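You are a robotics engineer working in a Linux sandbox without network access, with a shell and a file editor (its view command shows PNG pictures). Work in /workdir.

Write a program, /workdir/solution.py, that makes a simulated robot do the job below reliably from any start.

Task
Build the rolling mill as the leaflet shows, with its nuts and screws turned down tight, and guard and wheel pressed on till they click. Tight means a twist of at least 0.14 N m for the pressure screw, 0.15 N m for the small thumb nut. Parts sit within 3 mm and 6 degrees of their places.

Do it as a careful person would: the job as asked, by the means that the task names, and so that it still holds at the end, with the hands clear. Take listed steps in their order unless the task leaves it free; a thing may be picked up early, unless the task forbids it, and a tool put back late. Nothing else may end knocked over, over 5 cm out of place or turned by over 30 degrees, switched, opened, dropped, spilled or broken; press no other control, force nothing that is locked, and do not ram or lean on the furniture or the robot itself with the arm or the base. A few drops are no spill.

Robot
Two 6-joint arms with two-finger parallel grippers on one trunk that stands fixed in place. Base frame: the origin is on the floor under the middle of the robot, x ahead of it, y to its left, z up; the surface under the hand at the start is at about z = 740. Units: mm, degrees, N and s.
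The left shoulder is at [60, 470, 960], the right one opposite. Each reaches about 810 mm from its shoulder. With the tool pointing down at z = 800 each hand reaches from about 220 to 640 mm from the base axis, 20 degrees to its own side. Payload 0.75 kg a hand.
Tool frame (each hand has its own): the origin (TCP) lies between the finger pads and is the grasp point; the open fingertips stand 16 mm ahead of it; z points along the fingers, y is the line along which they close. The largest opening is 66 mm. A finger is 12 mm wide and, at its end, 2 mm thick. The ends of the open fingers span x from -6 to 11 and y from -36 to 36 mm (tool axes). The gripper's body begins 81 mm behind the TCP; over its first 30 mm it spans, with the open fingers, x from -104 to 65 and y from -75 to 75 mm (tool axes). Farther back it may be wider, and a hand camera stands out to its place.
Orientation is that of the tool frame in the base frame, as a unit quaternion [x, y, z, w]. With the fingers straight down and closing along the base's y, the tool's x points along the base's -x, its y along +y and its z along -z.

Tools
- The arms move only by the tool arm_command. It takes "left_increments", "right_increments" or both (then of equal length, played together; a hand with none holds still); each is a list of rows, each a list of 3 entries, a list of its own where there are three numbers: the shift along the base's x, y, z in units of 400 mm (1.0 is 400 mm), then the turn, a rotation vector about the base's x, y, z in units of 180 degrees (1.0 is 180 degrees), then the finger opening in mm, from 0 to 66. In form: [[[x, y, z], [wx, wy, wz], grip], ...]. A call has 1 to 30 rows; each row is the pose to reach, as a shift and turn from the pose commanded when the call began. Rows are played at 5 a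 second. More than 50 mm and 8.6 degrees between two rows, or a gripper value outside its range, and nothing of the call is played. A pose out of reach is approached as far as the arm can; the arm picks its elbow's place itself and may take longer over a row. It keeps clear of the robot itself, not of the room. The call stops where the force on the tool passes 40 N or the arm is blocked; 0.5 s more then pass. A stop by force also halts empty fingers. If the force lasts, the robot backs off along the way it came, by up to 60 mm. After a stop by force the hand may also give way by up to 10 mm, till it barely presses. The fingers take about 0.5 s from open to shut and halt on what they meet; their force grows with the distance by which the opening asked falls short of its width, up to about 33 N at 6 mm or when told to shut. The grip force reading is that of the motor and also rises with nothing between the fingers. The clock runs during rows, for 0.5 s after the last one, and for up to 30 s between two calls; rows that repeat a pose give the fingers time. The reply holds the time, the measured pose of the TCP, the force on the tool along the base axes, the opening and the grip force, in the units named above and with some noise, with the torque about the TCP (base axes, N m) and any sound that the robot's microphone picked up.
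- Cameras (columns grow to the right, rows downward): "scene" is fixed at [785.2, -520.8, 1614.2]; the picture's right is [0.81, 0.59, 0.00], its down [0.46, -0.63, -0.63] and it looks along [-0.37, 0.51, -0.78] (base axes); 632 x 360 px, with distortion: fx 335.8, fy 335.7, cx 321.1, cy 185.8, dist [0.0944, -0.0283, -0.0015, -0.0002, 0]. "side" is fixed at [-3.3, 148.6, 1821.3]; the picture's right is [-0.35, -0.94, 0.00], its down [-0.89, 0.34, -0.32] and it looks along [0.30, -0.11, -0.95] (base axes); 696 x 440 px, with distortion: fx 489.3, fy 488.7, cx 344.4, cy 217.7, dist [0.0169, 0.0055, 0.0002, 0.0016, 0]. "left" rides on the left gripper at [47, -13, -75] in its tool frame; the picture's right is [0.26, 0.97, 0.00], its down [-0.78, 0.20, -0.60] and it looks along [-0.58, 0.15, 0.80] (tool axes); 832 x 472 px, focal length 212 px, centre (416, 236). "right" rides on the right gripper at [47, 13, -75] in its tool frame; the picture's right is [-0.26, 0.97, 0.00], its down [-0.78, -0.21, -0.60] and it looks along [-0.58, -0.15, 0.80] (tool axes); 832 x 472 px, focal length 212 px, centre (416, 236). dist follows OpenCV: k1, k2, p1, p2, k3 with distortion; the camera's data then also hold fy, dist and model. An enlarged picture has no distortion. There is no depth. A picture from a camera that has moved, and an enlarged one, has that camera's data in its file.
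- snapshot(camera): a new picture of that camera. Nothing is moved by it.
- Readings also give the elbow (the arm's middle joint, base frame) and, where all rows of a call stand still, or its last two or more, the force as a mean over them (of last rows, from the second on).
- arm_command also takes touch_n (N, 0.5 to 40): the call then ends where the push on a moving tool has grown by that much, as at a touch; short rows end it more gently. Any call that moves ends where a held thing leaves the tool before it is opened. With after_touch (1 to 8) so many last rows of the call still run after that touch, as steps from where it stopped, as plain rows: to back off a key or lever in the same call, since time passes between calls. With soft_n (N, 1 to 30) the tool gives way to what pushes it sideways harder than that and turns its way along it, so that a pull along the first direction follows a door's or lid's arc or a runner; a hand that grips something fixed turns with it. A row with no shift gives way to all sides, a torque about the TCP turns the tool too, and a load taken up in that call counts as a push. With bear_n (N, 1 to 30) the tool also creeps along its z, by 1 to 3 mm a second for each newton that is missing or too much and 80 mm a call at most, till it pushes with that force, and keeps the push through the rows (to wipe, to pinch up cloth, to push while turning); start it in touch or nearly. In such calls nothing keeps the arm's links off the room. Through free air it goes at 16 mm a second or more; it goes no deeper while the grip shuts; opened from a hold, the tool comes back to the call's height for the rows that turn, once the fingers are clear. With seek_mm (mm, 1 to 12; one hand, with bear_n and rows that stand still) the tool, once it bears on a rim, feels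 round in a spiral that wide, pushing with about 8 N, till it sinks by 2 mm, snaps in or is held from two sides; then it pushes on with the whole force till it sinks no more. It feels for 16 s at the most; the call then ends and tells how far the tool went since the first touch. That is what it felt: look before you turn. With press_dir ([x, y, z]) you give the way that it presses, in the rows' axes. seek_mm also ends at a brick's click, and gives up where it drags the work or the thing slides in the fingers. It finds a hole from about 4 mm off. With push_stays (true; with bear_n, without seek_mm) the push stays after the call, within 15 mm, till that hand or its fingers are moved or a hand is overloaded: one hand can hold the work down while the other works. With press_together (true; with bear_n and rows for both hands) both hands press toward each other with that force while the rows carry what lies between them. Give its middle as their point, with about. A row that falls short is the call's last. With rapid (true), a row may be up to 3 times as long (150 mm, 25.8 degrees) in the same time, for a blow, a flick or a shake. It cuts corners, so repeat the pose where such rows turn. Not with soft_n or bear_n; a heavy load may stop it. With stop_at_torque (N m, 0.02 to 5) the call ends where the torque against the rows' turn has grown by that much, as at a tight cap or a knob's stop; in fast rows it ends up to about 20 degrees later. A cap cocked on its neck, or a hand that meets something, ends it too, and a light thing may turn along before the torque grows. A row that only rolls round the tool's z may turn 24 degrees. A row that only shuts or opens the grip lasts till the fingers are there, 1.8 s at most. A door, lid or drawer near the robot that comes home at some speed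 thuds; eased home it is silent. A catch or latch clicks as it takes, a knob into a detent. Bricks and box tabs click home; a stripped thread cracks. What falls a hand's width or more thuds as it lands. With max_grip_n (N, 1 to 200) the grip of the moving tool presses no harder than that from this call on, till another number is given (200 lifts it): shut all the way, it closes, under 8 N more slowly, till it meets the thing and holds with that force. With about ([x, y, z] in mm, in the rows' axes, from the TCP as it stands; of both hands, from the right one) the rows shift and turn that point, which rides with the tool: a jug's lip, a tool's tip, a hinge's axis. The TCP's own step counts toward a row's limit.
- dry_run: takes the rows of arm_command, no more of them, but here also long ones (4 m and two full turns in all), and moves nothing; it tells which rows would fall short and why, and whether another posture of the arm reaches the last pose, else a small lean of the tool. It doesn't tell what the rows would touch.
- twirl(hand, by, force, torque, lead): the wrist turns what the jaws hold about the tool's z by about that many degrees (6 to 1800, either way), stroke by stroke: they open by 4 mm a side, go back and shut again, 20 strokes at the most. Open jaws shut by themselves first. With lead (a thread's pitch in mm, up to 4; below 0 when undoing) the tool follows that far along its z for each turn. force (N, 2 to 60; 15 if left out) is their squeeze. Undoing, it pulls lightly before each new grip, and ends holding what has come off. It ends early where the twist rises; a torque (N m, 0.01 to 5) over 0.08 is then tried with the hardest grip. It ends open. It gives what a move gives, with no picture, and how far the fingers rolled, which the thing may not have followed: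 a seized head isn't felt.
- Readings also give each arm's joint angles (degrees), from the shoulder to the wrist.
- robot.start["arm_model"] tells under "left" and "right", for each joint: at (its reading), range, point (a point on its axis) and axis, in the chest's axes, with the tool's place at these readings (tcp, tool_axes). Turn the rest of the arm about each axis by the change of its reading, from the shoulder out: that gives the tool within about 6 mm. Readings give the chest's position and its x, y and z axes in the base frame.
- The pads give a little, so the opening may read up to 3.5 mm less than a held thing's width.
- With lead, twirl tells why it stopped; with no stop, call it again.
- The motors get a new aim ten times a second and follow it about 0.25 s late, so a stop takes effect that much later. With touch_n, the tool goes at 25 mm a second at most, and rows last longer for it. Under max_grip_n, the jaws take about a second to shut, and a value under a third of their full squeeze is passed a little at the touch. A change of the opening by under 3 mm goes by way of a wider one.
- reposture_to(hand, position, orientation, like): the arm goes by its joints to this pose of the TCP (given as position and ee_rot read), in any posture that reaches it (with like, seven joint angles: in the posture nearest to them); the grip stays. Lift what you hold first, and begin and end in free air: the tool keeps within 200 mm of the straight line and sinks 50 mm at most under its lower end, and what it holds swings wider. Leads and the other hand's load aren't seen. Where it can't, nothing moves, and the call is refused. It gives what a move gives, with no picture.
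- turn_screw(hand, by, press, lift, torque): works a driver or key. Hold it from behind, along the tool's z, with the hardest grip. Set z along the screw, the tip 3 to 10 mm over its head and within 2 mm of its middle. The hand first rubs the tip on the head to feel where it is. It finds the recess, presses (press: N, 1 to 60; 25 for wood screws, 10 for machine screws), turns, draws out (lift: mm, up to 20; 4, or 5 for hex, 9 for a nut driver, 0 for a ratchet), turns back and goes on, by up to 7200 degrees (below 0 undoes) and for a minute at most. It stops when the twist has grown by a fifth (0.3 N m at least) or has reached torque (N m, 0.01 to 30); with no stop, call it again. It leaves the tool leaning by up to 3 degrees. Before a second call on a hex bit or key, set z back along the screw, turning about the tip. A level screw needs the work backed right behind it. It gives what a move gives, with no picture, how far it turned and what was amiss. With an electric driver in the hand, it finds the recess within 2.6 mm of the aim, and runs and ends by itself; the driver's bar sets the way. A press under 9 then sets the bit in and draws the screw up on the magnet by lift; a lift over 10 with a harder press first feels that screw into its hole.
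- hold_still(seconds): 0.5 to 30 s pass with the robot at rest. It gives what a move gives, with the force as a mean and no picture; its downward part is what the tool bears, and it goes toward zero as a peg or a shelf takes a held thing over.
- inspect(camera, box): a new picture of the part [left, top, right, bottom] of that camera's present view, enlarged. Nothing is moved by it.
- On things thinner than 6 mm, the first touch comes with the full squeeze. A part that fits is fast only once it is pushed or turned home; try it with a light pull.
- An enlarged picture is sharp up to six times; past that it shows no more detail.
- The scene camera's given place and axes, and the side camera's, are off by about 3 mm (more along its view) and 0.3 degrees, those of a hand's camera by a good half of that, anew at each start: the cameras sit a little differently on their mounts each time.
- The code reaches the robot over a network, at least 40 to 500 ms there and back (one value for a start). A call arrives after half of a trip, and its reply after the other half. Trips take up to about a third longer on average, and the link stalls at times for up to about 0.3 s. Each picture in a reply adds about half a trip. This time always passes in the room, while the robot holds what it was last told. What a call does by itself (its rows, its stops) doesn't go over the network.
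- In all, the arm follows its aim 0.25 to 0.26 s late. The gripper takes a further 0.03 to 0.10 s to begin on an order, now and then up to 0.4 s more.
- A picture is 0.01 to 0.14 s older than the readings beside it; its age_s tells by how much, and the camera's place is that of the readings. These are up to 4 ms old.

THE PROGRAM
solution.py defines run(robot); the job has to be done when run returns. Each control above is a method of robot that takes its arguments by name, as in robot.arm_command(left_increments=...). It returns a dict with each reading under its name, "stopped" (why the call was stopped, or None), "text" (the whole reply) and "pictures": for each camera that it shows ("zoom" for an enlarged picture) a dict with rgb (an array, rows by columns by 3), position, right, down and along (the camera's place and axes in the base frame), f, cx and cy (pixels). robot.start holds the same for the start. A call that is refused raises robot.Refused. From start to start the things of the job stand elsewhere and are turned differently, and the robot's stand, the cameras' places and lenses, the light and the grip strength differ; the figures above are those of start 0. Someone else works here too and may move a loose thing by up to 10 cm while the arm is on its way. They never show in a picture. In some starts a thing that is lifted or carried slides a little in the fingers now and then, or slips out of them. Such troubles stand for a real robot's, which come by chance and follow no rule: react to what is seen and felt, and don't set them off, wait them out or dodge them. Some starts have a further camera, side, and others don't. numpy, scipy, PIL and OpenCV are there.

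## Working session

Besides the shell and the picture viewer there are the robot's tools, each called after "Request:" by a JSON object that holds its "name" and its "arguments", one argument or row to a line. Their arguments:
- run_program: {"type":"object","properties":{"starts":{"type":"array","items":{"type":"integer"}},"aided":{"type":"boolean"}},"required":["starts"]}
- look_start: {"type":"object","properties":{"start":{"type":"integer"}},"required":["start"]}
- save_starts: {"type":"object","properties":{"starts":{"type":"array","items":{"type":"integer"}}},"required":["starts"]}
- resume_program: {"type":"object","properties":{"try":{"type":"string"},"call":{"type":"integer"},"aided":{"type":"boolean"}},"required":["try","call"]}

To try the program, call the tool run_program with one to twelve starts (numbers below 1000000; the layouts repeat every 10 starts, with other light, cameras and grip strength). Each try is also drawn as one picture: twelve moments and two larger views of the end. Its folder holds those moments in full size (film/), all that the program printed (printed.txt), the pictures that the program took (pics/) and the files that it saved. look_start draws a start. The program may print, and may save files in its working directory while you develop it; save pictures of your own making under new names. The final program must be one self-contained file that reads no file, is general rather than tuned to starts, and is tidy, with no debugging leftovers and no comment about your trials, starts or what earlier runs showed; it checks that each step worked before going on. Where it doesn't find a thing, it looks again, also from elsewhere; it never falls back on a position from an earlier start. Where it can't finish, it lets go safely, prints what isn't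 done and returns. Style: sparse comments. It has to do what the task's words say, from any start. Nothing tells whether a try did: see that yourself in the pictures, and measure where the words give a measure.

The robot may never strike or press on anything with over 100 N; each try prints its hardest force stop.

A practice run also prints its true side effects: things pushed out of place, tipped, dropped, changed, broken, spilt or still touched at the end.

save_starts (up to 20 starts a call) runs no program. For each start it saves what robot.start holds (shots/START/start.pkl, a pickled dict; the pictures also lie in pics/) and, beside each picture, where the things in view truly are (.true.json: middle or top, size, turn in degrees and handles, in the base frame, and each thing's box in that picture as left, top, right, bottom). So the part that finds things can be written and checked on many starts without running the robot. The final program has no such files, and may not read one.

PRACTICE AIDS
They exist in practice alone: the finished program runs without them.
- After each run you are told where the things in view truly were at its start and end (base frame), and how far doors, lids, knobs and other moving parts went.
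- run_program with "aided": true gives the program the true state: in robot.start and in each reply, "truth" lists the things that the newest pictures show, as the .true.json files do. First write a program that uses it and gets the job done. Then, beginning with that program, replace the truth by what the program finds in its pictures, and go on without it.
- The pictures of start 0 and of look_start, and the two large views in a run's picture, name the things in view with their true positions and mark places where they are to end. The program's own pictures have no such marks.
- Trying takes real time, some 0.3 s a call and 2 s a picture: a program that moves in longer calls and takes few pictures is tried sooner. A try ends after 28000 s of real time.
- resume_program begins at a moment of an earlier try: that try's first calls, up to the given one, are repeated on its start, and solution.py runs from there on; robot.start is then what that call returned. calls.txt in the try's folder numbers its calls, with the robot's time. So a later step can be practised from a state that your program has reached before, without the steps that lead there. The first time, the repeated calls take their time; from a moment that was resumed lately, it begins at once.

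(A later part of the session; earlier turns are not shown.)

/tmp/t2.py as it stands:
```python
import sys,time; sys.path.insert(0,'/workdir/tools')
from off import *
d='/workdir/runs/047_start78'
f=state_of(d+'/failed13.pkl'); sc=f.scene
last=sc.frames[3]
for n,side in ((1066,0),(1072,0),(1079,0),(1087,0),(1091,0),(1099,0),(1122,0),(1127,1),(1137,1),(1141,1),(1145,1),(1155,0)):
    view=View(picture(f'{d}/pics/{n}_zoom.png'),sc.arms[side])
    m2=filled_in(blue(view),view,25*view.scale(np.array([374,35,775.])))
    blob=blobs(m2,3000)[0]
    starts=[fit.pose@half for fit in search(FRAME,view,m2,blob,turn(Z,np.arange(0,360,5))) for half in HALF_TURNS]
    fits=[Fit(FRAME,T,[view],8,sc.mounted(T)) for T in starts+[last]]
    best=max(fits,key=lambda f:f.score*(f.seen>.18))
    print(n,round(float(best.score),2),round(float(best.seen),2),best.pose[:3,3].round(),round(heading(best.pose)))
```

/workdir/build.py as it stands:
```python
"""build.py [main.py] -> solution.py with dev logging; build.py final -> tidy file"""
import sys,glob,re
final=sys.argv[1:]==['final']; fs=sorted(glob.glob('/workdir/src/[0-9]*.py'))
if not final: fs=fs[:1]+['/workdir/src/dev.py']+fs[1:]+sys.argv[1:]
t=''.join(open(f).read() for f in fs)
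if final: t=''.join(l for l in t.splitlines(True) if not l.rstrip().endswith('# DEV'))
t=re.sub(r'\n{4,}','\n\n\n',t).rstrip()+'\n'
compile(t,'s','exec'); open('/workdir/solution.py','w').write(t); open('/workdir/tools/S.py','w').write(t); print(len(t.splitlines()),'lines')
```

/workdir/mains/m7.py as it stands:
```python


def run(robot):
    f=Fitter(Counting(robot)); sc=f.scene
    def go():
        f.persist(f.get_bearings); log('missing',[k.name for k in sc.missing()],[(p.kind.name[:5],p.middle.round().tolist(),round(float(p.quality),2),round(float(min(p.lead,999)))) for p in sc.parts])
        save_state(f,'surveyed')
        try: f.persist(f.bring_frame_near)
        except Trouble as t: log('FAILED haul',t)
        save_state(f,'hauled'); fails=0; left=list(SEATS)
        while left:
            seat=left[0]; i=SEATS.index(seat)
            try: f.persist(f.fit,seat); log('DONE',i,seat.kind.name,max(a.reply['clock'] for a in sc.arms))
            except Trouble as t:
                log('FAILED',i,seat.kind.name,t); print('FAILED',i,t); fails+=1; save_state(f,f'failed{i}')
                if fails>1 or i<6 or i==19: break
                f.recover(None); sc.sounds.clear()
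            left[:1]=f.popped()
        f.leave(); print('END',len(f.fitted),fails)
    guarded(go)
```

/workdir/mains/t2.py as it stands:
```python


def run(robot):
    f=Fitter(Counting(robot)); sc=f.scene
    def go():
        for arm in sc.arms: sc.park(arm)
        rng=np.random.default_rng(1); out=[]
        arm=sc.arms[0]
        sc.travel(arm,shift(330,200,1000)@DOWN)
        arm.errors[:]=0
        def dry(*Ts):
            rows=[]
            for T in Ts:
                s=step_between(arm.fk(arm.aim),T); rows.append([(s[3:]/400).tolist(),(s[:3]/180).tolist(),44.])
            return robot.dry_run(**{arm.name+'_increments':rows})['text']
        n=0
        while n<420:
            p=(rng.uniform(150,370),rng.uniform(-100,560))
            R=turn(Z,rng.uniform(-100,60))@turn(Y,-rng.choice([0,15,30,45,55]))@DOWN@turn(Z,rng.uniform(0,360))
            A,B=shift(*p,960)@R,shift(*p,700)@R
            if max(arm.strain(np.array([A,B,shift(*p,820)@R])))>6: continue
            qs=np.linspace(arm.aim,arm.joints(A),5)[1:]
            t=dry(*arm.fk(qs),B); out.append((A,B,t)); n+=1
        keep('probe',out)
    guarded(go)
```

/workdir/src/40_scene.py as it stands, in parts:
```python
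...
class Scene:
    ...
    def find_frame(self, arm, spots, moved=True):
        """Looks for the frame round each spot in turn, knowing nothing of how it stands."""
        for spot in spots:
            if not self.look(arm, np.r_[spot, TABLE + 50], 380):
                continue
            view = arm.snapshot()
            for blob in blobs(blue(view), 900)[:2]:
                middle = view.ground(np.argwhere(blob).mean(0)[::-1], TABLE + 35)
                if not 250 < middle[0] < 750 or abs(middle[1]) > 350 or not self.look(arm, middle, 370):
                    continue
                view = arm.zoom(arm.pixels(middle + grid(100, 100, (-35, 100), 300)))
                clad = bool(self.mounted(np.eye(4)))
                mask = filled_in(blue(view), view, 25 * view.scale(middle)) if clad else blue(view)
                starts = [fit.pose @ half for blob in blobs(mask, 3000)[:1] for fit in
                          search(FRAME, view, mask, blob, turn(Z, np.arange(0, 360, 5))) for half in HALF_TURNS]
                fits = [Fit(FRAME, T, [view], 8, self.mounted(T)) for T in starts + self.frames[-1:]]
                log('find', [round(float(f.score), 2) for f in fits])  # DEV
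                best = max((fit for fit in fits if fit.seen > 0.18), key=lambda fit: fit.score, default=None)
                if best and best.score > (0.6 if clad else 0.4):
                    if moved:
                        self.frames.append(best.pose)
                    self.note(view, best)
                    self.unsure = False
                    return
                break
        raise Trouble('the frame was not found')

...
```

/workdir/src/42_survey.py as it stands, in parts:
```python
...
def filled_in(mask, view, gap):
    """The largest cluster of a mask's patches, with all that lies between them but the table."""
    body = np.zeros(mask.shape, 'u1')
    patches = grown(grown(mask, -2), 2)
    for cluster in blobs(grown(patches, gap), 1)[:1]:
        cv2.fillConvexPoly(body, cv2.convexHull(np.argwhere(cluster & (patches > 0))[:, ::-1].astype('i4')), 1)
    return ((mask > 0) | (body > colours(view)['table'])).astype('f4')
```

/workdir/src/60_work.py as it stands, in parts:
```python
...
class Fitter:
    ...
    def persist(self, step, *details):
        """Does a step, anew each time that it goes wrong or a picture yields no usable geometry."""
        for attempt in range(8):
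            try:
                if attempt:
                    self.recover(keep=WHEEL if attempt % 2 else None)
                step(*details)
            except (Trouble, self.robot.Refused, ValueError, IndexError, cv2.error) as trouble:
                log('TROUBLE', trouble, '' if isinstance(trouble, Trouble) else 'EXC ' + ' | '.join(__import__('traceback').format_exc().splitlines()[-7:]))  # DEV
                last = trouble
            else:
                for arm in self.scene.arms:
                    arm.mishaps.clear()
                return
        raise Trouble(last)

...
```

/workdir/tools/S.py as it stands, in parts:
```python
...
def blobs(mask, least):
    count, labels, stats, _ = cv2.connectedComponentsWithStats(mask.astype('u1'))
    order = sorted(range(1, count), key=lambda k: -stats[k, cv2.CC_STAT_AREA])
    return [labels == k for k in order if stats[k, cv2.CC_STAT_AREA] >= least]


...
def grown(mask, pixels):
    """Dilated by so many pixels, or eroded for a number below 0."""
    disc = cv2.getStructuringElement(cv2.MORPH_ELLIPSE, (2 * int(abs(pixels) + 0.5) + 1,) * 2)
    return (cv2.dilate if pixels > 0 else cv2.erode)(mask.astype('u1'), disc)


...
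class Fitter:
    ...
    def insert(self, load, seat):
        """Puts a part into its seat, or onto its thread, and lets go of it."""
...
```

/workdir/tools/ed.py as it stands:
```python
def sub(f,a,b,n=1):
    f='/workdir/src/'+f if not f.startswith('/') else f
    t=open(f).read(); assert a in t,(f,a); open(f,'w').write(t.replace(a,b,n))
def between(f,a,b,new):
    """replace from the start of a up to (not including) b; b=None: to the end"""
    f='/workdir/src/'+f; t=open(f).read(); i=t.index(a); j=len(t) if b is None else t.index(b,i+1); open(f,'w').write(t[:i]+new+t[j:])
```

View /workdir/pics/m.png

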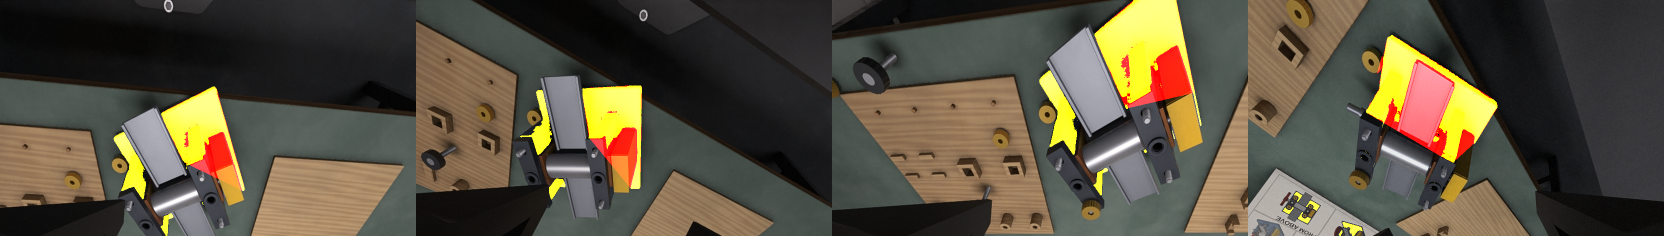

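```bash
cd /workdir && sed -i 's/filled_in(blue(view), view, 25 \* view.scale(middle))/filled_in(blue(view), view, 45 * view.scale(middle))/' src/40_scene.py && sed -i 's/view,25\*view.scale/view,45*view.scale/' /tmp/t2.py && python3 - <<'E'
import sys; sys.path.insert(0,'/workdir/tools')
from ed import *
sub('42_survey.py','''    patches = grown(grown(mask, -2), 2)
    for cluster in blobs(grown(patches, gap), 1)[:1]:
        cv2.fillConvexPoly(body, cv2.convexHull(np.argwhere(cluster & (patches > 0))[:, ::-1].astype('i4')), 1)
''','''    patches = sum(blobs(mask, 300), body) > 0
    for cluster in blobs(grown(patches, gap), 1)[:1]:
        cv2.fillConvexPoly(body, cv2.convexHull(np.argwhere(cluster & patches)[:, ::-1].astype('i4')), 1)
''')
E
python3 build.py mains/m7.py && python3 /tmp/t2.py
```

```text
2765 lines
1066 0.78 0.29 [375.  36. 741.] -63
1072 0.7 0.42 [374.  35. 738.] -63
1079 0.72 0.26 [373.  35. 741.] -63
1087 0.56 0.41 [368.  34. 747.] -63
1091 0.83 0.27 [374.  35. 740.] -63
1099 0.52 0.32 [378.  31. 731.] -66
1122 0.77 0.32 [372.  35. 741.] -63
1127 0.49 0.2 [342.  68. 730.] -152
1137 0.41 0.36 [361.  51. 735.] -55
1141 0.75 0.29 [374.  36. 739.] -62
1145 0.29 0.34 [382.  77. 745.] -94
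1155 0.79 0.34 [374.  35. 738.] -63
```

```bash
cd /workdir && python3 tools/lint.py; cd tools && timeout 280 python3 mock.py 038_start44/hauled "[0,12,13]" 2>&1 | tail -12 | cut -c1-200; cd .. && cp -r src old/src_048 && python3 build.py final && python3 -m py_compile solution.py && grep -n "DEV\|log(\|show(" solution.py | head; awk 'length>125' solution.py | wc -l
```

```text
attribute? holds items 2710
route half bearing 11.8 left [366.  78. 740.] 0
route half bearing 3.1 right seat 0
done 0 61
route yoke 1.1 right seat 61.1
done 12 91
route nut 1.3 right seat 90.7
done 13 118
2639 lines
736:    red, green, blue = np.moveaxis(np.log(cv2.GaussianBlur(view.rgb.astype('f4'), (0, 0), blur) + 6), -1, 0)
1732:    red, green, blue = np.moveaxis(np.log(cv2.GaussianBlur(view.rgb, (0, 0), 1.0) + 6.0), -1, 0)
3
```

```bash
cd /workdir && python3 - <<'E'
import sys; sys.path.insert(0,'/workdir/tools')
from ed import *
sub('60_work.py','''                last = trouble
''','''                print(f'Setback: {trouble}.')
                last = trouble
''')
E
rm -rf old/src_048 && cp -r src old/src_048 && python3 build.py final && python3 -m py_compile solution.py && awk 'length>125' solution.py
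```

```text
2640 lines
            rests = kind.rests[:kind.steady and kind.steady + depth // 5] + [(turn(X, tilt), 360) for tilt in kind.tips[:depth > 1]]
        cost = 5 * (footing < 10).sum(1) + 25 * (footing == 0).sum(1) + least(SEATS[-1].pose @ PUSHES[WHEEL][::3], 30 * X, (0, 0))
    for a, b, (tilt, z), spin in itertools.product(SIGNS, SIGNS, ((38, 62), (50, 62), (62, 62), (52, 78), (64, 78)), HALF_TURNS):
```

Request:
{"name": "run_program", "arguments": {
  "starts": [81,82,83,84]
}}

```text
start 81: the program ran to its end; ended at 2120 s after 1415 calls; force stops 5, the hardest at 40 N; side effects: none; picture: runs/048_start81/film.png
truly, at the start (base frame, mm): mill frame middle [490.0, 60.0, 810.0], turned -90.0 degrees; long roller middle [516.0, 329.0, 773.0], turned -3.0 degrees; short roller middle [580.0, 339.0, 773.0], turned -3.0 degrees; half bearing middle [436.0, 303.0, 757.0], turned 80.0 degrees; double bearing middle [370.0, 219.0, 762.0], turned 151.0 degrees; half bearing middle [454.0, 403.0, 757.0], turned -93.0 degrees; feed table middle [354.0, -11.0, 773.0], turned 26.0 degrees; cheek yoke middle [424.0, -146.0, 758.0], turned -120.0 degrees; half bearing middle [546.0, 177.0, 748.0], turned 7.0 degrees; double bearing middle [470.0, 480.0, 752.0], turned -93.0 degrees; half bearing middle [382.0, 407.0, 757.0], turned -93.0 degrees; feed table middle [317.0, -389.0, 773.0], turned -164.0 degrees; cheek yoke middle [604.0, -397.0, 749.0], turned 75.0 degrees; pressure screw middle [598.0, -1.0, 770.0], turned -94.0 degrees; small thumb nut middle [454.0, -417.0, 747.0], turned -103.0 degrees; small thumb nut middle [629.0, -219.0, 751.0], turned -79.0 degrees
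truly, at the end (base frame, mm): mill frame middle [360.0, 27.0, 810.0], turned -108.0 degrees; long roller middle [354.0, 9.0, 799.0], turned -18.0 degrees; short roller middle [358.0, 21.0, 832.0], turned -18.0 degrees; half bearing middle [370.0, 59.0, 792.0], turned 72.0 degrees; double bearing middle [342.0, -28.0, 816.0], turned -108.0 degrees; half bearing middle [370.0, 59.0, 841.0], turned 72.0 degrees; feed table middle [301.0, 33.0, 789.0], turned 72.0 degrees; cheek yoke middle [342.0, -28.0, 863.0], turned -109.0 degrees; half bearing middle [342.0, -28.0, 792.0], turned 72.0 degrees; double bearing middle [371.0, 58.0, 816.0], turned -108.0 degrees; half bearing middle [342.0, -28.0, 841.0], turned 72.0 degrees; feed table middle [411.0, -3.0, 789.0], turned 72.0 degrees; cheek yoke middle [371.0, 59.0, 863.0], turned -109.0 degrees; pressure screw middle [371.0, 59.0, 880.0], turned -99.0 degrees; small thumb nut middle [310.0, -17.0, 875.0], turned -39.0 degrees; small thumb nut middle [403.0, 48.0, 875.0], turned 36.0 degrees
Setback: the half bearing is not where it was.
Setback: there is no way to bring a nut to its place.
The rolling mill is built.

start 82: the program ran to its end; ended at 2230 s after 1382 calls; force stops 0; side effects: none; picture: runs/048_start82/film.png
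truly, at the start (base frame, mm): mill frame middle [526.0, 96.0, 810.0], turned -95.0 degrees; long roller middle [509.0, 310.0, 773.0], turned 0.0 degrees; short roller middle [572.0, 324.0, 773.0], turned 0.0 degrees; half bearing middle [665.0, 345.0, 748.0], turned 151.0 degrees; double bearing middle [465.0, 456.0, 752.0], turned 78.0 degrees; half bearing middle [443.0, 380.0, 757.0], turned -90.0 degrees; feed table middle [497.0, -150.0, 782.0], turned 15.0 degrees; cheek yoke middle [470.0, -67.0, 749.0], turned -89.0 degrees; half bearing middle [394.0, 121.0, 748.0], turned 62.0 degrees; double bearing middle [352.0, 286.0, 765.0], turned -163.0 degrees; half bearing middle [371.0, 380.0, 757.0], turned -90.0 degrees; feed table middle [327.0, -386.0, 773.0], turned -94.0 degrees; cheek yoke middle [434.0, -367.0, 749.0], turned 104.0 degrees; pressure screw middle [560.0, -48.0, 770.0], turned -111.0 degrees; small thumb nut middle [339.0, 159.0, 747.0], turned 166.0 degrees; small thumb nut middle [664.0, -184.0, 747.0], turned -125.0 degrees
truly, at the end (base frame, mm): mill frame middle [368.0, 88.0, 810.0], turned -67.0 degrees; long roller middle [375.0, 72.0, 799.0], turned -157.0 degrees; short roller middle [370.0, 83.0, 832.0], turned 23.0 degrees; half bearing middle [355.0, 119.0, 792.0], turned -67.0 degrees; double bearing middle [354.0, 119.0, 816.0], turned 113.0 degrees; half bearing middle [355.0, 119.0, 841.0], turned -67.0 degrees; feed table middle [319.0, 54.0, 789.0], turned -67.0 degrees; cheek yoke middle [355.0, 118.0, 863.0], turned -67.0 degrees; half bearing middle [391.0, 35.0, 792.0], turned -67.0 degrees; double bearing middle [391.0, 35.0, 816.0], turned 113.0 degrees; half bearing middle [390.0, 35.0, 841.0], turned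 -67.0 degrees; feed table middle [426.0, 99.0, 789.0], turned 113.0 degrees; cheek yoke middle [390.0, 36.0, 863.0], turned 113.0 degrees; pressure screw middle [355.0, 118.0, 880.0], turned -76.0 degrees; small thumb nut middle [422.0, 48.0, 875.0], turned -131.0 degrees; small thumb nut middle [323.0, 106.0, 875.0], turned -129.0 degrees
Setback: the double bearing is not where it was.
Setback: the double bearing is not in the fingers.
Setback: the half bearing is not where it was.
Setback: the half bearing is not where it was.
The rolling mill is built.

start 83: the program ran to its end; ended at 1127 s after 691 calls; force stops 12, the hardest at 40 N; side effects: none; picture: runs/048_start83/film.png
truly, at the start (base frame, mm): mill frame middle [592.0, -21.0, 810.0], turned 90.0 degrees; long roller middle [559.0, 260.0, 773.0], turned 0.0 degrees; short roller middle [622.0, 274.0, 773.0], turned 0.0 degrees; half bearing middle [445.0, 124.0, 748.0], turned -179.0 degrees; double bearing middle [651.0, 162.0, 765.0], turned -168.0 degrees; half bearing middle [493.0, 330.0, 757.0], turned -90.0 degrees; feed table middle [412.0, -12.0, 773.0], turned 62.0 degrees; cheek yoke middle [632.0, -444.0, 749.0], turned 70.0 degrees; half bearing middle [396.0, 246.0, 757.0], turned 87.0 degrees; double bearing middle [348.0, 138.0, 756.0], turned 22.0 degrees; half bearing middle [421.0, 330.0, 757.0], turned -90.0 degrees; feed table middle [547.0, -246.0, 782.0], turned -21.0 degrees; cheek yoke middle [458.0, -383.0, 762.0], turned -24.0 degrees; pressure screw middle [397.0, 75.0, 770.0], turned 87.0 degrees; small thumb nut middle [389.0, -83.0, 747.0], turned -175.0 degrees; small thumb nut middle [465.0, -130.0, 749.0], turned -153.0 degrees
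truly, at the end (base frame, mm): mill frame middle [379.0, -22.0, 809.0], turned 91.0 degrees; long roller middle [379.0, -4.0, 798.0], turned -178.0 degrees; short roller middle [379.0, -17.0, 831.0], turned 1.0 degrees; half bearing middle [381.0, -56.0, 791.0], turned -89.0 degrees; double bearing middle [380.0, -56.0, 815.0], turned -89.0 degrees; half bearing middle [379.0, -56.0, 840.0], turned 91.0 degrees; feed table middle [321.0, -11.0, 787.0], turned 91.0 degrees; cheek yoke middle [632.0, -444.0, 749.0], turned 70.0 degrees; half bearing middle [378.0, 35.0, 791.0], turned 91.0 degrees; double bearing middle [378.0, 35.0, 815.0], turned 91.0 degrees; half bearing middle [377.0, 36.0, 840.0], turned 91.0 degrees; feed table middle [639.0, -232.0, 764.0], turned -124.0 degrees; cheek yoke middle [458.0, -383.0, 762.0], turned -23.0 degrees; pressure screw middle [445.0, 247.0, 779.0], turned 112.0 degrees; small thumb nut middle [496.0, 114.0, 747.0], turned 165.0 degrees; small thumb nut middle [464.0, -130.0, 749.0], turned -153.0 degrees
Setback: the yoke is not where it was.
Setback: the double bearing is not in the fingers.
Setback: the left arm met something on its way.
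Setback: the feed table is not where it was.
Setback: the fingers have missed the feed table.
Setback: the feed table is not where it was.
Setback: there is no way to bring a feed table to its place.
Setback: there is no way to bring a feed table to its place.
Setback: there is no way to bring a feed table to its place.
Setback: there is no way to bring a feed table to its place.
Setback: there is no way to bring a feed table to its place.
Stopped: there is no way to bring a feed table to its place. Not done: feed table, guard, yoke, yoke, nut, nut, nut, nut, pressure screw, pressure screw, wheel

start 84: the program ran to its end; ended at 2724 s after 1606 calls; force stops 2, the hardest at 40 N; side effects: none; picture: runs/048_start84/film.png
truly, at the start (base frame, mm): mill frame middle [535.0, -43.0, 810.0], turned -88.0 degrees; long roller middle [527.0, 214.0, 773.0], turned -3.0 degrees; short roller middle [591.0, 225.0, 773.0], turned -3.0 degrees; half bearing middle [530.0, 67.0, 748.0], turned -102.0 degrees; double bearing middle [415.0, 80.0, 756.0], turned 129.0 degrees; half bearing middle [465.0, 288.0, 757.0], turned -93.0 degrees; feed table middle [385.0, -288.0, 782.0], turned -52.0 degrees; cheek yoke middle [440.0, -367.0, 766.0], turned -90.0 degrees; half bearing middle [587.0, 120.0, 757.0], turned -70.0 degrees; double bearing middle [310.0, 25.0, 756.0], turned -98.0 degrees; half bearing middle [393.0, 291.0, 757.0], turned -93.0 degrees; feed table middle [506.0, -537.0, 773.0], turned -16.0 degrees; cheek yoke middle [341.0, -435.0, 758.0], turned -44.0 degrees; pressure screw middle [422.0, -207.0, 779.0], turned -157.0 degrees; small thumb nut middle [347.0, -77.0, 747.0], turned -6.0 degrees; small thumb nut middle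 [613.0, -356.0, 756.0], turned 73.0 degrees
truly, at the end (base frame, mm): mill frame middle [378.0, -70.0, 810.0], turned -124.0 degrees; long roller middle [367.0, -85.0, 799.0], turned 146.0 degrees; short roller middle [375.0, -75.0, 832.0], turned -34.0 degrees; half bearing middle [346.0, -118.0, 792.0], turned -124.0 degrees; double bearing middle [396.0, -42.0, 816.0], turned 56.0 degrees; half bearing middle [346.0, -117.0, 841.0], turned 56.0 degrees; feed table middle [323.0, -47.0, 789.0], turned -124.0 degrees; cheek yoke middle [347.0, -117.0, 863.0], turned -124.0 degrees; half bearing middle [397.0, -41.0, 792.0], turned -124.0 degrees; double bearing middle [346.0, -118.0, 816.0], turned -124.0 degrees; half bearing middle [396.0, -42.0, 841.0], turned -124.0 degrees; feed table middle [419.0, -112.0, 789.0], turned -124.0 degrees; cheek yoke middle [396.0, -42.0, 863.0], turned 56.0 degrees; pressure screw middle [396.0, -42.0, 880.0], turned -105.0 degrees; small thumb nut middle [317.0, -99.0, 875.0], turned -110.0 degrees; small thumb nut middle [368.0, -23.0, 875.0], turned 76.0 degrees
Setback: the nut is not in the fingers.
Setback: the long roller is not in its place.
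Setback: the long roller is not where it was.
Setback: the left arm met something on its way.
Setback: the right arm met something on its way.
Setback: the pressure screw is not in the fingers.
The rolling mill is built.
```

```bash
cd /workdir; ls runs/048_start83; ls runs/048_start83/pics | grep png | sort -n | tail -90 | tr '\n' ' '; grep -n "stopped\|STOP\|force" runs/048_start83/calls.txt | head -20 | cut -c1-200; sed -n '520,524p' runs/048_start83/calls.txt | cut -c1-300
```

```text
calls.txt
film
film.png
pics
printed.txt
solution.py
557_left.png 558_zoom.png 559_zoom.png 562_zoom.png 563_left.png 564_zoom.png 565_zoom.png 566_zoom.png 567_zoom.png 576_zoom.png 577_left.png 578_zoom.png 586_zoom.png 591_left.png 592_zoom.png 593_zoom.png 596_zoom.png 597_left.png 598_zoom.png 608_zoom.png 609_left.png 611_zoom.png 618_zoom.png 623_left.png 624_zoom.png 625_zoom.png 628_zoom.png 629_left.png 630_zoom.png 642_zoom.png 643_left.png 644_zoom.png 650_zoom.png 655_left.png 656_zoom.png 657_zoom.png 662_zoom.png 665_right.png 666_zoom.png 667_zoom.png 668_zoom.png 669_zoom.png 670_zoom.png 671_zoom.png 673_right.png 674_zoom.png 675_zoom.png 677_zoom.png 678_zoom.png 679_zoom.png 680_zoom.png 682_zoom.png 683_zoom.png 684_right.png 685_zoom.png 686_zoom.png 687_zoom.png 688_zoom.png 689_zoom.png 690_zoom.png 691_zoom.png 692_zoom.png 705_zoom.png 708_right.png 709_zoom.png 710_zoom.png 711_zoom.png 712_zoom.png 713_zoom.png 714_zoom.png 717_right.png 718_zoom.png 719_zoom.png 720_zoom.png 721_zoom.png 723_zoom.png 724_zoom.png 725_right.png 728_zoom.png 729_zoom.png 730_right.png 733_zoom.png 734_zoom.png 735_right.png 738_zoom.png 739_zoom.png 740_right.png 743_zoom.png 744_zoom.png 745_right.png 520 849.5 s arm_command
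521 850.7 s arm_command
522 852.9 s arm_command
523 857.5 s arm_command
524 862.0 s arm_command
```

View /workdir/runs/048_start83/film.png

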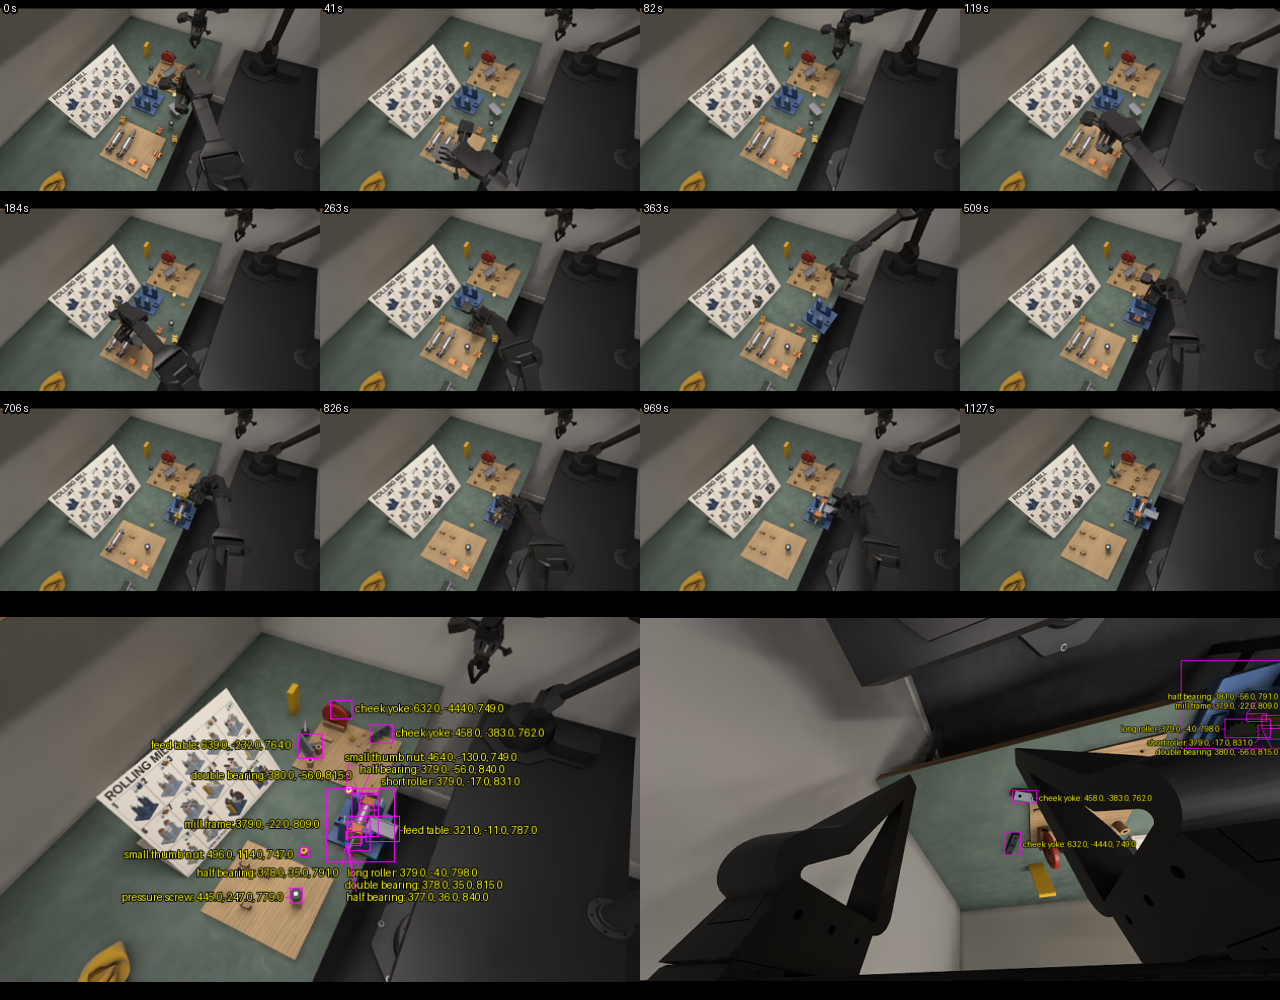

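```bash
cd /workdir && python3 - <<'E'
import cv2,numpy as np,glob
d='runs/048_start83/pics/'
ims=[]
for n in (662,665,673,677,682,683,684,705,708,717,723,724,725,728,730,743):
    f=glob.glob(f'{d}{n}_*.png')[0]; im=cv2.imread(f); im=((im/255.)**.7*255).astype('u1'); im=cv2.resize(im,(416,236),interpolation=cv2.INTER_AREA); cv2.putText(im,str(n),(4,16),0,.6,(0,255,255),2); ims.append(im)
cv2.imwrite('pics/m.png',np.vstack([np.hstack(ims[k:k+4]) for k in range(0,16,4)]))
E
cat src/14_kinds.py; sed -n '/^class Holds/,/^class Planner/p' src/50_plan.py
```

```text
# ---------------------------------------------------------------- kinds of parts

class Kind:
    """rests: (attitude, the yaw within which it looks different); twins: turns that change nothing.

    tips: a tilt about x at which it can be let go on the table, and the tilt that it then settles at.
    """

    def __init__(self, name, count, shape, colour, rests, twins, pinches, balance=None, steady=4, tips=()):
        self.name, self.count, self.shape, self.colour, self.tips = name, count, shape, colour, tips
        self.rests, self.steady, self.twins, self.pinches = rests, steady, np.array(twins), pinches
        self.balance = shape.centre if balance is None else np.array(balance)
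        self.heavy = 'roller' in name
        self.clearest = 0.65 if self.heavy or name == 'wheel' else 0.85

    def attitudes(self, leaning=False):
        if leaning:
            leans = [turn(axis, 24) for axis in (X, Y, -X, -Y)]
            return np.concatenate([turn(Z, np.arange(0, 360, 15)) @ lean @ rest
                                   for rest, yaw in self.rests for lean in leans[:max(yaw // 90, 1)]])
        return np.concatenate([turn(Z, np.arange(0, yaw, 12)) @ rest for rest, yaw in self.rests])

    def grasps(self):
        """Tool poses in the part's axes, their widths, how poor a hold each gives, and if it hides the part's foot."""
        pad, found = grid(5.5, (0, 0), (-9, 15.5), 1.8), []
        for axis, width, centres in self.pinches:
            across = np.roll(axis, 1)
            start = np.eye(4)
            start[:3, :3] = np.c_[np.cross(axis, across), axis, across]
            skin = [pad + (0, side * (width / 2 - 0.7), 0) for side in SIGNS]
            for centre, slant in itertools.product(centres, range(0, 360, 10)):
                poses = shift(centre) @ turn(axis, slant) @ start @ shift(np.outer(np.arange(-62, 4, 2.0), Z))
                touch = np.logical_and(*(self.shape.distance(apply(poses, side)) < 0 for side in skin))
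                for k in touch.any(1).argmax() + np.array([2, 3, 4, 6, 9]):
                    if k >= len(poses) or touch[k].sum() < 10:
                        continue
                    lever = norm(np.cross(apply(poses[k], pad[touch[k]].mean(0)) - self.balance, axis))
                    shallow = max(pad[touch[k], 2].min() - 7, 0) / (1.7 if self is WHEEL else 3)
                    cost = 30 / touch[k].sum() + lever * self.shape.radius / 1200 + shallow ** 2
                    found += [(tool, width, cost, self.hides_foot(tool)) for tool in poses[k] @ HALF_TURNS @ shift(-PAD)
                              if self.shape.distance(apply(tool, hand_points(width + 3))).min() > 0.3]
        return [np.array(column) for column in zip(*found)]

    def settled(self, T):
        """The pose that a part ends in when it is let go at T."""
        if not self.tips or abs(angle(T[:3, 2], Z) - self.tips[0]) > 3:
            return T
        attitude = placed(T @ turn(X, self.tips[1] - self.tips[0]), 0)
        return resting(self.shape, attitude, apply(T, self.shape.centre), apply(T, self.shape.corners)[:, 2].min())

    def same_pose(self, A, B, mm=4):
        return (alike(A @ self.twins, B) & (norm(apply(A, self.shape.centre) - apply(B, self.shape.centre)) < mm)).any()

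    def hides_foot(self, tool):
        if self not in TALL:
            return self is YOKE and angle(apply(tool, EYES).mean(0) - self.balance, Z) < 18
        foot = self.shape.points[self.shape.points[:, 2] < 1]
        return np.any([self.shape.hides(foot, eye) for eye in apply(tool, EYES)], 0).mean() > 0.85


def about(point, T):
    return shift(point) @ T @ shift(-np.array(point))


UPRIGHT, UPENDED, ON_SIDE, ON_END = np.eye(4), turn(X, 180), turn(Y, 90), turn(X, 90)
HALF_TURNS = turn(Z, [0, 180])
SPINS = np.arange(0, 360, 15)

HALF = Kind('half bearing', 4, bearing_shape(16, [16]), 'copper',
            [(UPRIGHT, 180), (UPENDED, 180), (ON_SIDE, 360), (ON_END, 360)], HALF_TURNS,
            [(X, 25, [(0, 0, 4.5), (0, 13, 8)]), (Y, 42, [(0, 0, 8)]), (Z, 16, [(0, 13, 8)])])
DOUBLE = Kind('double bearing', 2, bearing_shape(33.2, [0, 33.2]), 'brass',
              [(UPRIGHT, 180), (ON_SIDE, 180), (ON_END, 180)],
              [*HALF_TURNS, *about((0, 0, 16.6), UPENDED @ HALF_TURNS)],
              [(X, 25, [(0, 0, 16.6), (0, 13, 24), (0, -13, 24)]), (Y, 42, [(0, 0, 16.6)]),
               (Z, 33.2, [(0, 13, 16.6)])])
LONG, SHORT = (Kind(name + ' roller', 1, shape, 'grey', [(UPRIGHT, 360)], turn(X, SPINS),
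                    [(Y, 32, [(-7, 0, 0)])], (-7, 0, 0))
               for name, shape in (('long', roller_shape(73, stub=True)), ('short', roller_shape(60))))
FEED = Kind('feed table', 2, feed_shape(), 'grey',
            [(UPRIGHT, 180), (UPENDED, 180), (turn(X, 59.1), 360), (turn(Y, 74.9), 360)], HALF_TURNS,
            [(X, 43.8, [(0, y, 60.5) for y in (0, 18, 34)]), (X, 13.9, [(0, 0, 35)]), (Y, 13.9, [(0, 0, 35)])],
            (0, 0, 50), steady=3, tips=(95, 59.1))
GUARD = Kind('guard', 1, guard_shape(), 'brass',
             [(UPRIGHT, 360), (ON_SIDE, 360), (turn(Y, -90), 360), (ON_END, 360), (turn(X, -90), 360)], [UPRIGHT],
             [(Y, 49, [(0, 0, z) for z in (90, 75, 50)]), (X, 20.4, [(0, y, z) for y in (22, -22) for z in (92, 70)])])
YOKE = Kind('yoke', 2, yoke_shape(), 'grey', [(UPRIGHT, 180), (ON_END, 360), (turn(X, 175), 180), (ON_SIDE, 360)],
            HALF_TURNS, [(X, 20, [(0, y, 7) for y in (0, 18, 34)]), (Z, 14, [(0, y, 7) for y in (22, 36)])], steady=2)
NUT = Kind('nut', 4, nut_shape(), 'brass', [(UPRIGHT, 1), (UPENDED, 1), (ON_END, 360), (turn(X, 52), 360)],
           turn(Z, SPINS), [(Y, 22.3, [(0, 0, 10), (0, 0, 6.5)])], (0, 0, 9), steady=3, tips=(105, 90))
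SCREW = Kind('pressure screw', 2, screw_shape(), 'grey', [(UPRIGHT, 1), (UPENDED, 1), (turn(X, 76.8), 360)],
             turn(Z, SPINS), [(Y, 29.4, [(0, 0, 53.6), (0, 0, 49)])], (0, 0, 45), steady=3, tips=(110, 76.8))
WHEEL = Kind('wheel', 1, wheel_shape(), 'red', [(UPRIGHT, 360), (ON_SIDE, 1), (turn(Y, -90), 1)],
             turn(X, SPINS), [(X, 12.2, [(0, 0, 30)])], (0, 0, 0), steady=0)
TALL, SNAPPING = (FEED, GUARD, SCREW), (GUARD, WHEEL)
# Turns after which a part looks nearly, but not quite, the same, and which of its axes they reverse.
LOOKALIKES = {HALF: (about((0, 0, 8), UPENDED), 2), YOKE: (about((0, 0, 7), UPENDED), 2),
              NUT: (about((0, 0, 10), UPENDED), 2), GUARD: (HALF_TURNS[1], 0), WHEEL: (HALF_TURNS[1], 0)}
KINDS = LONG, SHORT, FEED, GUARD, WHEEL, YOKE, SCREW, DOUBLE, HALF, NUT
class Holds:
    """For each grasp of a part at some pose: what it costs an arm, and the best of its twin tool poses.

    With a load, its own grasp is the only one, and may use up the reserves that planning keeps.
    Askew, the hand comes turned by that much, and the part follows as the jaws shut.
    """

    def __init__(self, arm, kind, pose, terrain, back=40 * Z, early=0, every=1, near=None, load=None, askew=0):
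        grasps, widths = (column[::every] for column in kind.grasps[:2])
        if load:
            grasps, widths = inv(load.hold)[None], np.array([load.width])
        tools = pose @ kind.twins[:, None] @ grasps
        cost = np.where(tools[..., 2, 2] < (0.1 if load else -0.1), np.maximum(tools[..., 2, 2] + 0.6, 0) * 6, np.inf)
        if askew:
            pads = apply(tools, PAD)
            tools = placed(turn(Z, askew) @ tools, pads) @ shift(-PAD)
            lever = norm((pads - apply(pose, kind.balance))[..., :2], axis=-1)
            cost += np.where(abs(tools[..., 2, 1]) < 0.25, 3 + abs(askew) * (0.2 + lever / 150), np.inf)
            widths = np.minimum(widths + 20, OPEN - 5)
        if near is not None:
            cost[~alike(tools, near)] = np.inf
        for offset in (0 * back, back):
            able = cost < np.inf
            cost[able] += arm.strain(shift(offset) @ tools[able], 0 if load else 4, kind.heavy) / 2
        if len(cost) > 8 and not load:
            cost[cost > np.sort(cost, 0)[7]] = np.inf
        if askew:
            able = np.nonzero(cost < np.inf)
            fingers = (inv(pose) @ tools[able] @ shift(np.outer(side * (widths[able[1]] + 5) / 2, Y)) for side in SIGNS)
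            near, far = (kind.shape.distance(apply(T, FINGER_POINTS[:150] * (1, side, 1))).min(1)
                         for side, T in zip(SIGNS, fingers))
            tools[able] = tools[able] @ shift(np.outer((far - near) / 2, Y))
            cost[able] += np.where(near + far > 4, 0, np.inf)
        room, opening, short = np.full(cost.shape, np.inf), np.zeros(cost.shape), np.zeros(cost.shape)
        for width, distance in itertools.product(np.unique(widths), np.linspace(0, early, early // 3 + 1)):
            able = np.nonzero((cost < np.inf) & (widths == width) & (room > distance / 4))
            price, gap = crowding(terrain, shift(unit(back) * distance) @ tools[able], width, LEEWAYS[:3 + bool(load)])
            better = price + distance / 4 < room[able]
            at = tuple(index[better] for index in able)
            room[at], opening[at], short[at] = price[better] + distance / 4, gap[better], distance
        best = np.argmin(cost + room, 0), np.arange(len(grasps))
        self.twin, self.askew = kind.twins[best[0]], askew
        self.cost, self.tool, self.opening, self.early = (cost + room)[best], tools[best], opening[best], short[best]


def pickings(arm, kind, pose, terrain, **options):
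    """The holds to pick a part up with: square on, unless those are poor."""
    holds = [Holds(arm, kind, pose, terrain, **options)]
    if holds[0].cost.min() > 7 and norm(pose[:3, 3] - arm.shoulder) < 860:
        holds += [Holds(arm, kind, pose, terrain, askew=askew, **options) for askew in (12, -12, 21, -21, 30, -30, 40, -40)]
    return min(holds, key=lambda holds: holds.cost.min())


class Planner:
```

View /workdir/pics/m.png

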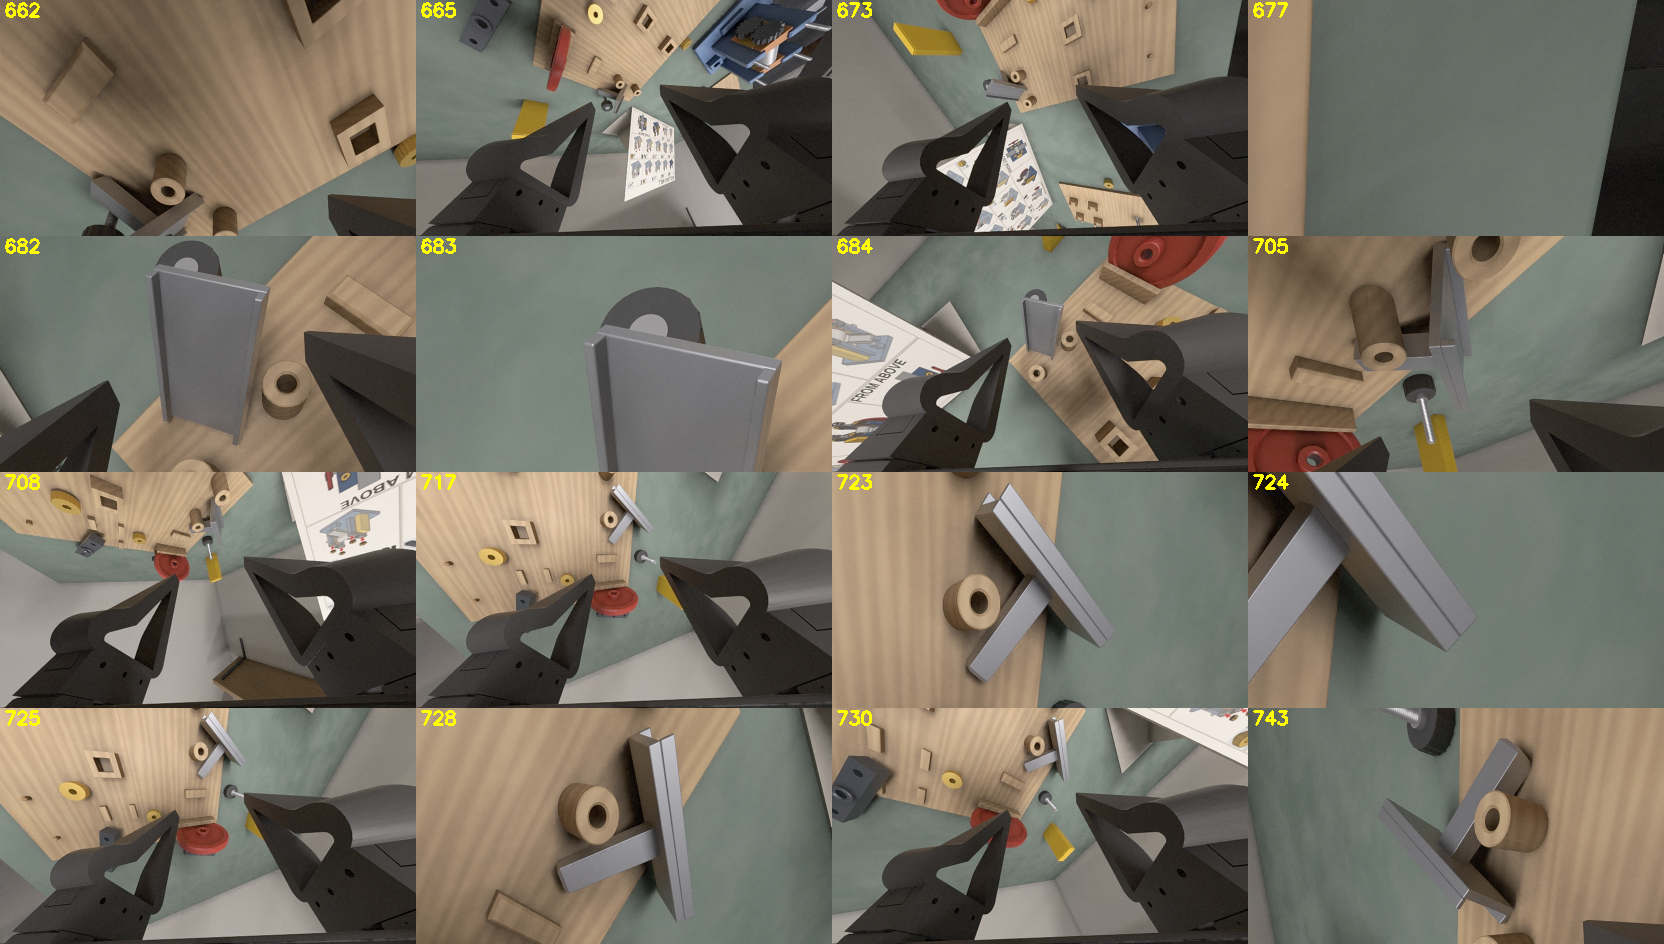

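```bash
cd /workdir && grep -n "def feed_shape" -A9 src/12_models.py; sed -n '/^class Planner/,$p' src/50_plan.py; cat src/35_terrain.py | sed -n '/def crowding/,$p'; grep -n "LEEWAYS =" src/*.py; cat runs/048_start83/pics/728_zoom.json | tr -d ' \n' | cut -c1-400
```

```text
49:def feed_shape():
50-    s = Shape()
51-    s.block(6.95, 6.95, (0, 55.3))
52-    s.block(21.9, 40, (55.3, 60))
53-    for a in SIGNS:
54-        s.block((a * 19.3, a * 21.9), 40, (60, 65.8))
55-    return s.finish(1.2)
56-
57-
58-def guard_shape():
class Planner:
    def __init__(self, scene):
        self.scene = scene

    def at_seat(self, arm, seat, terrain, frame=None, every=1, load=None):
        frame = self.scene.frame if frame is None else frame
        back = -frame[:3, :3] @ seat.way * (seat.travel - seat.thread + 20)
        holds = Holds(arm, seat.kind, frame @ seat.short(seat.thread), terrain, back, seat.early, every, load=load)
        if not load:
            holds.cost += 4 * seat.kind.grasps[3][::every] + 5 * bool(seat.thread) * (1 + holds.tool[:, 2, 2])
        return holds

    def free_spots(self, radius, terrain, keep_clear, depth):
        """Places on level ground with room for that radius, spread over what the arms reach."""
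        points = CELLS[::3, ::3].reshape(-1, 2)
        floors = self.scene.floor(points[:, None] + circle((0, 0, 0), Z, radius + 4, 8)[:, :2])
        room = np.array([terrain.height(points, radius + margin) < floors[:, 0] + height
                         for margin, height in ((4, 1), (10, 1), (25, 20), (45, 50), (75, 90))])
        able = (room[0] & (np.ptp(floors, axis=1) == 0) & (abs(points[:, 1]) < 500)
                & (sample(self.scene.inland, points) > radius + 20))
        if keep_clear is not None:
            able &= KDTree(keep_clear[:, :2]).query(points)[0] > radius + 25
            able &= Delaunay(keep_clear[keep_clear[:, 2] < TABLE + 1, :2]).find_simplex(points) < 0
        reach = np.transpose([norm(points - arm.shoulder[:2], axis=1) for arm in self.scene.arms])
        base = np.where(able, abs(reach - 450).min(1) / 100 - 2 * room.sum(0) + (floors[:, 0] > TABLE), np.inf)
        spots = []
        for wish in ((520, 520), (470, 630), (630, 470), (545, 620), (620, 545), (440, 1100), (1100, 440)) * depth:
            cost = base + (np.maximum(reach - wish, 0) ** 2).sum(1) / 900
            if cost.min() < np.inf:
                spots.append(np.r_[points[cost.argmin()], floors[cost.argmin(), 0]])
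                base[norm(points - spots[-1][:2], axis=1) < 28] = np.inf
        return spots

    def stops(self, kind, terrain, keep_clear=None, depth=1, rests=None):
        """Poses in which a part can be set down on its way."""
        shape, stops = kind.shape, []
        for rest, yaws in kind.rests[:kind.steady] if rests is None else rests:
            corners = apply(resting(shape, rest, (0, 0), 0), shape.corners)
            foot = corners[corners[:, 2] < (40 if keep_clear is None else np.inf), :2]
            stops += [resting(shape, turn(Z, yaw) @ rest, spot, spot[2])
                      for spot in self.free_spots(int(norm(foot, axis=1).max()), terrain, keep_clear, depth)
                      for yaw in range(0, yaws, 30)]
        return [T for T in stops if terrain.room(T, shape.points[::5], 4) > -1]

    def route(self, part, seat, keep_clear=None, frame=None):
        """The cost of taking a part to its seat, the arm for the first leg, and where that leg ends.

        With some points to keep clear, the first leg ends on the table and away from them.
        """
        kind, arms, terrain = part.kind, self.scene.arms, self.scene.terrain([part])
        pose, poor = self.scene.bedded(part), kind.grasps[2]
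        site = (terrain, None) if frame is None else (Terrain(self.scene.backdrop, []), frame)
        routes = [(np.inf, None, None)]
        if keep_clear is None:
            routes += [(np.min(pickings(arm, kind, pose, terrain).cost + poor + self.at_seat(arm, seat, *site).cost),
                        arm, seat) for arm in arms]
        every = len(poor) // 350 * 2 + 1
        for depth, enough in ((1, TRANSFER + 4), (4, 4 * TRANSFER + 4), (5, np.inf)):
            if min(routes, key=first)[0] < enough:
                break
            start = np.array([pickings(arm, kind, pose, terrain, every=every).cost + poor[::every] for arm in arms])
            end = np.array([self.at_seat(arm, seat, *site, every).cost + poor[::every] for arm in arms])
            rests = kind.rests[:kind.steady and kind.steady + depth // 5] + [(turn(X, tilt), 360) for tilt in kind.tips[:depth > 1]]
            stops = self.stops(kind, terrain, keep_clear, depth, rests) if start.min() < np.inf else []
            if stops:
                halts, starts = np.zeros((2, len(stops), *start.shape))
                for k, (T, landed) in enumerate(zip(stops, map(kind.settled, stops))):
                    halts[k] = [Holds(arm, kind, T, terrain, every=every).cost for arm in arms]
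                    starts[k] = halts[k] if landed is T else [Holds(arm, kind, landed, terrain, every=every).cost + 3
                                                              for arm in arms]
                onward = end
                for _ in range(3):
                    to_go = (starts + onward).min((1, 2)) + TRANSFER
                    onward = np.minimum(end, (halts + to_go[:, None, None]).min(0) + poor[::every])
                totals = (halts + start).min(2) + np.minimum(to_go, np.inf if keep_clear is None else 50)[:, None]
                stop, arm = np.unravel_index(totals.argmin(), totals.shape)
                routes.append((totals.min(), arms[arm], stops[stop]))
        return min(routes, key=first)
src/50_plan.py:48:LEEWAYS = (12, 4, 2, 0.0), (8, 2, 1.3, 1.5), (5, 1, 0.9, 4.0), (4, 0, -2.5, 12.0)
{"position":[554.8,-253.3,950.1],"right":[0.785,0.4773,0.3949],"down":[0.1819,-0.787,0.5896],"along":[0.5922,-0.3911,-0.7046],"f":629.8,"cx":377.4,"cy":688.7,"age_s":0.017}
```

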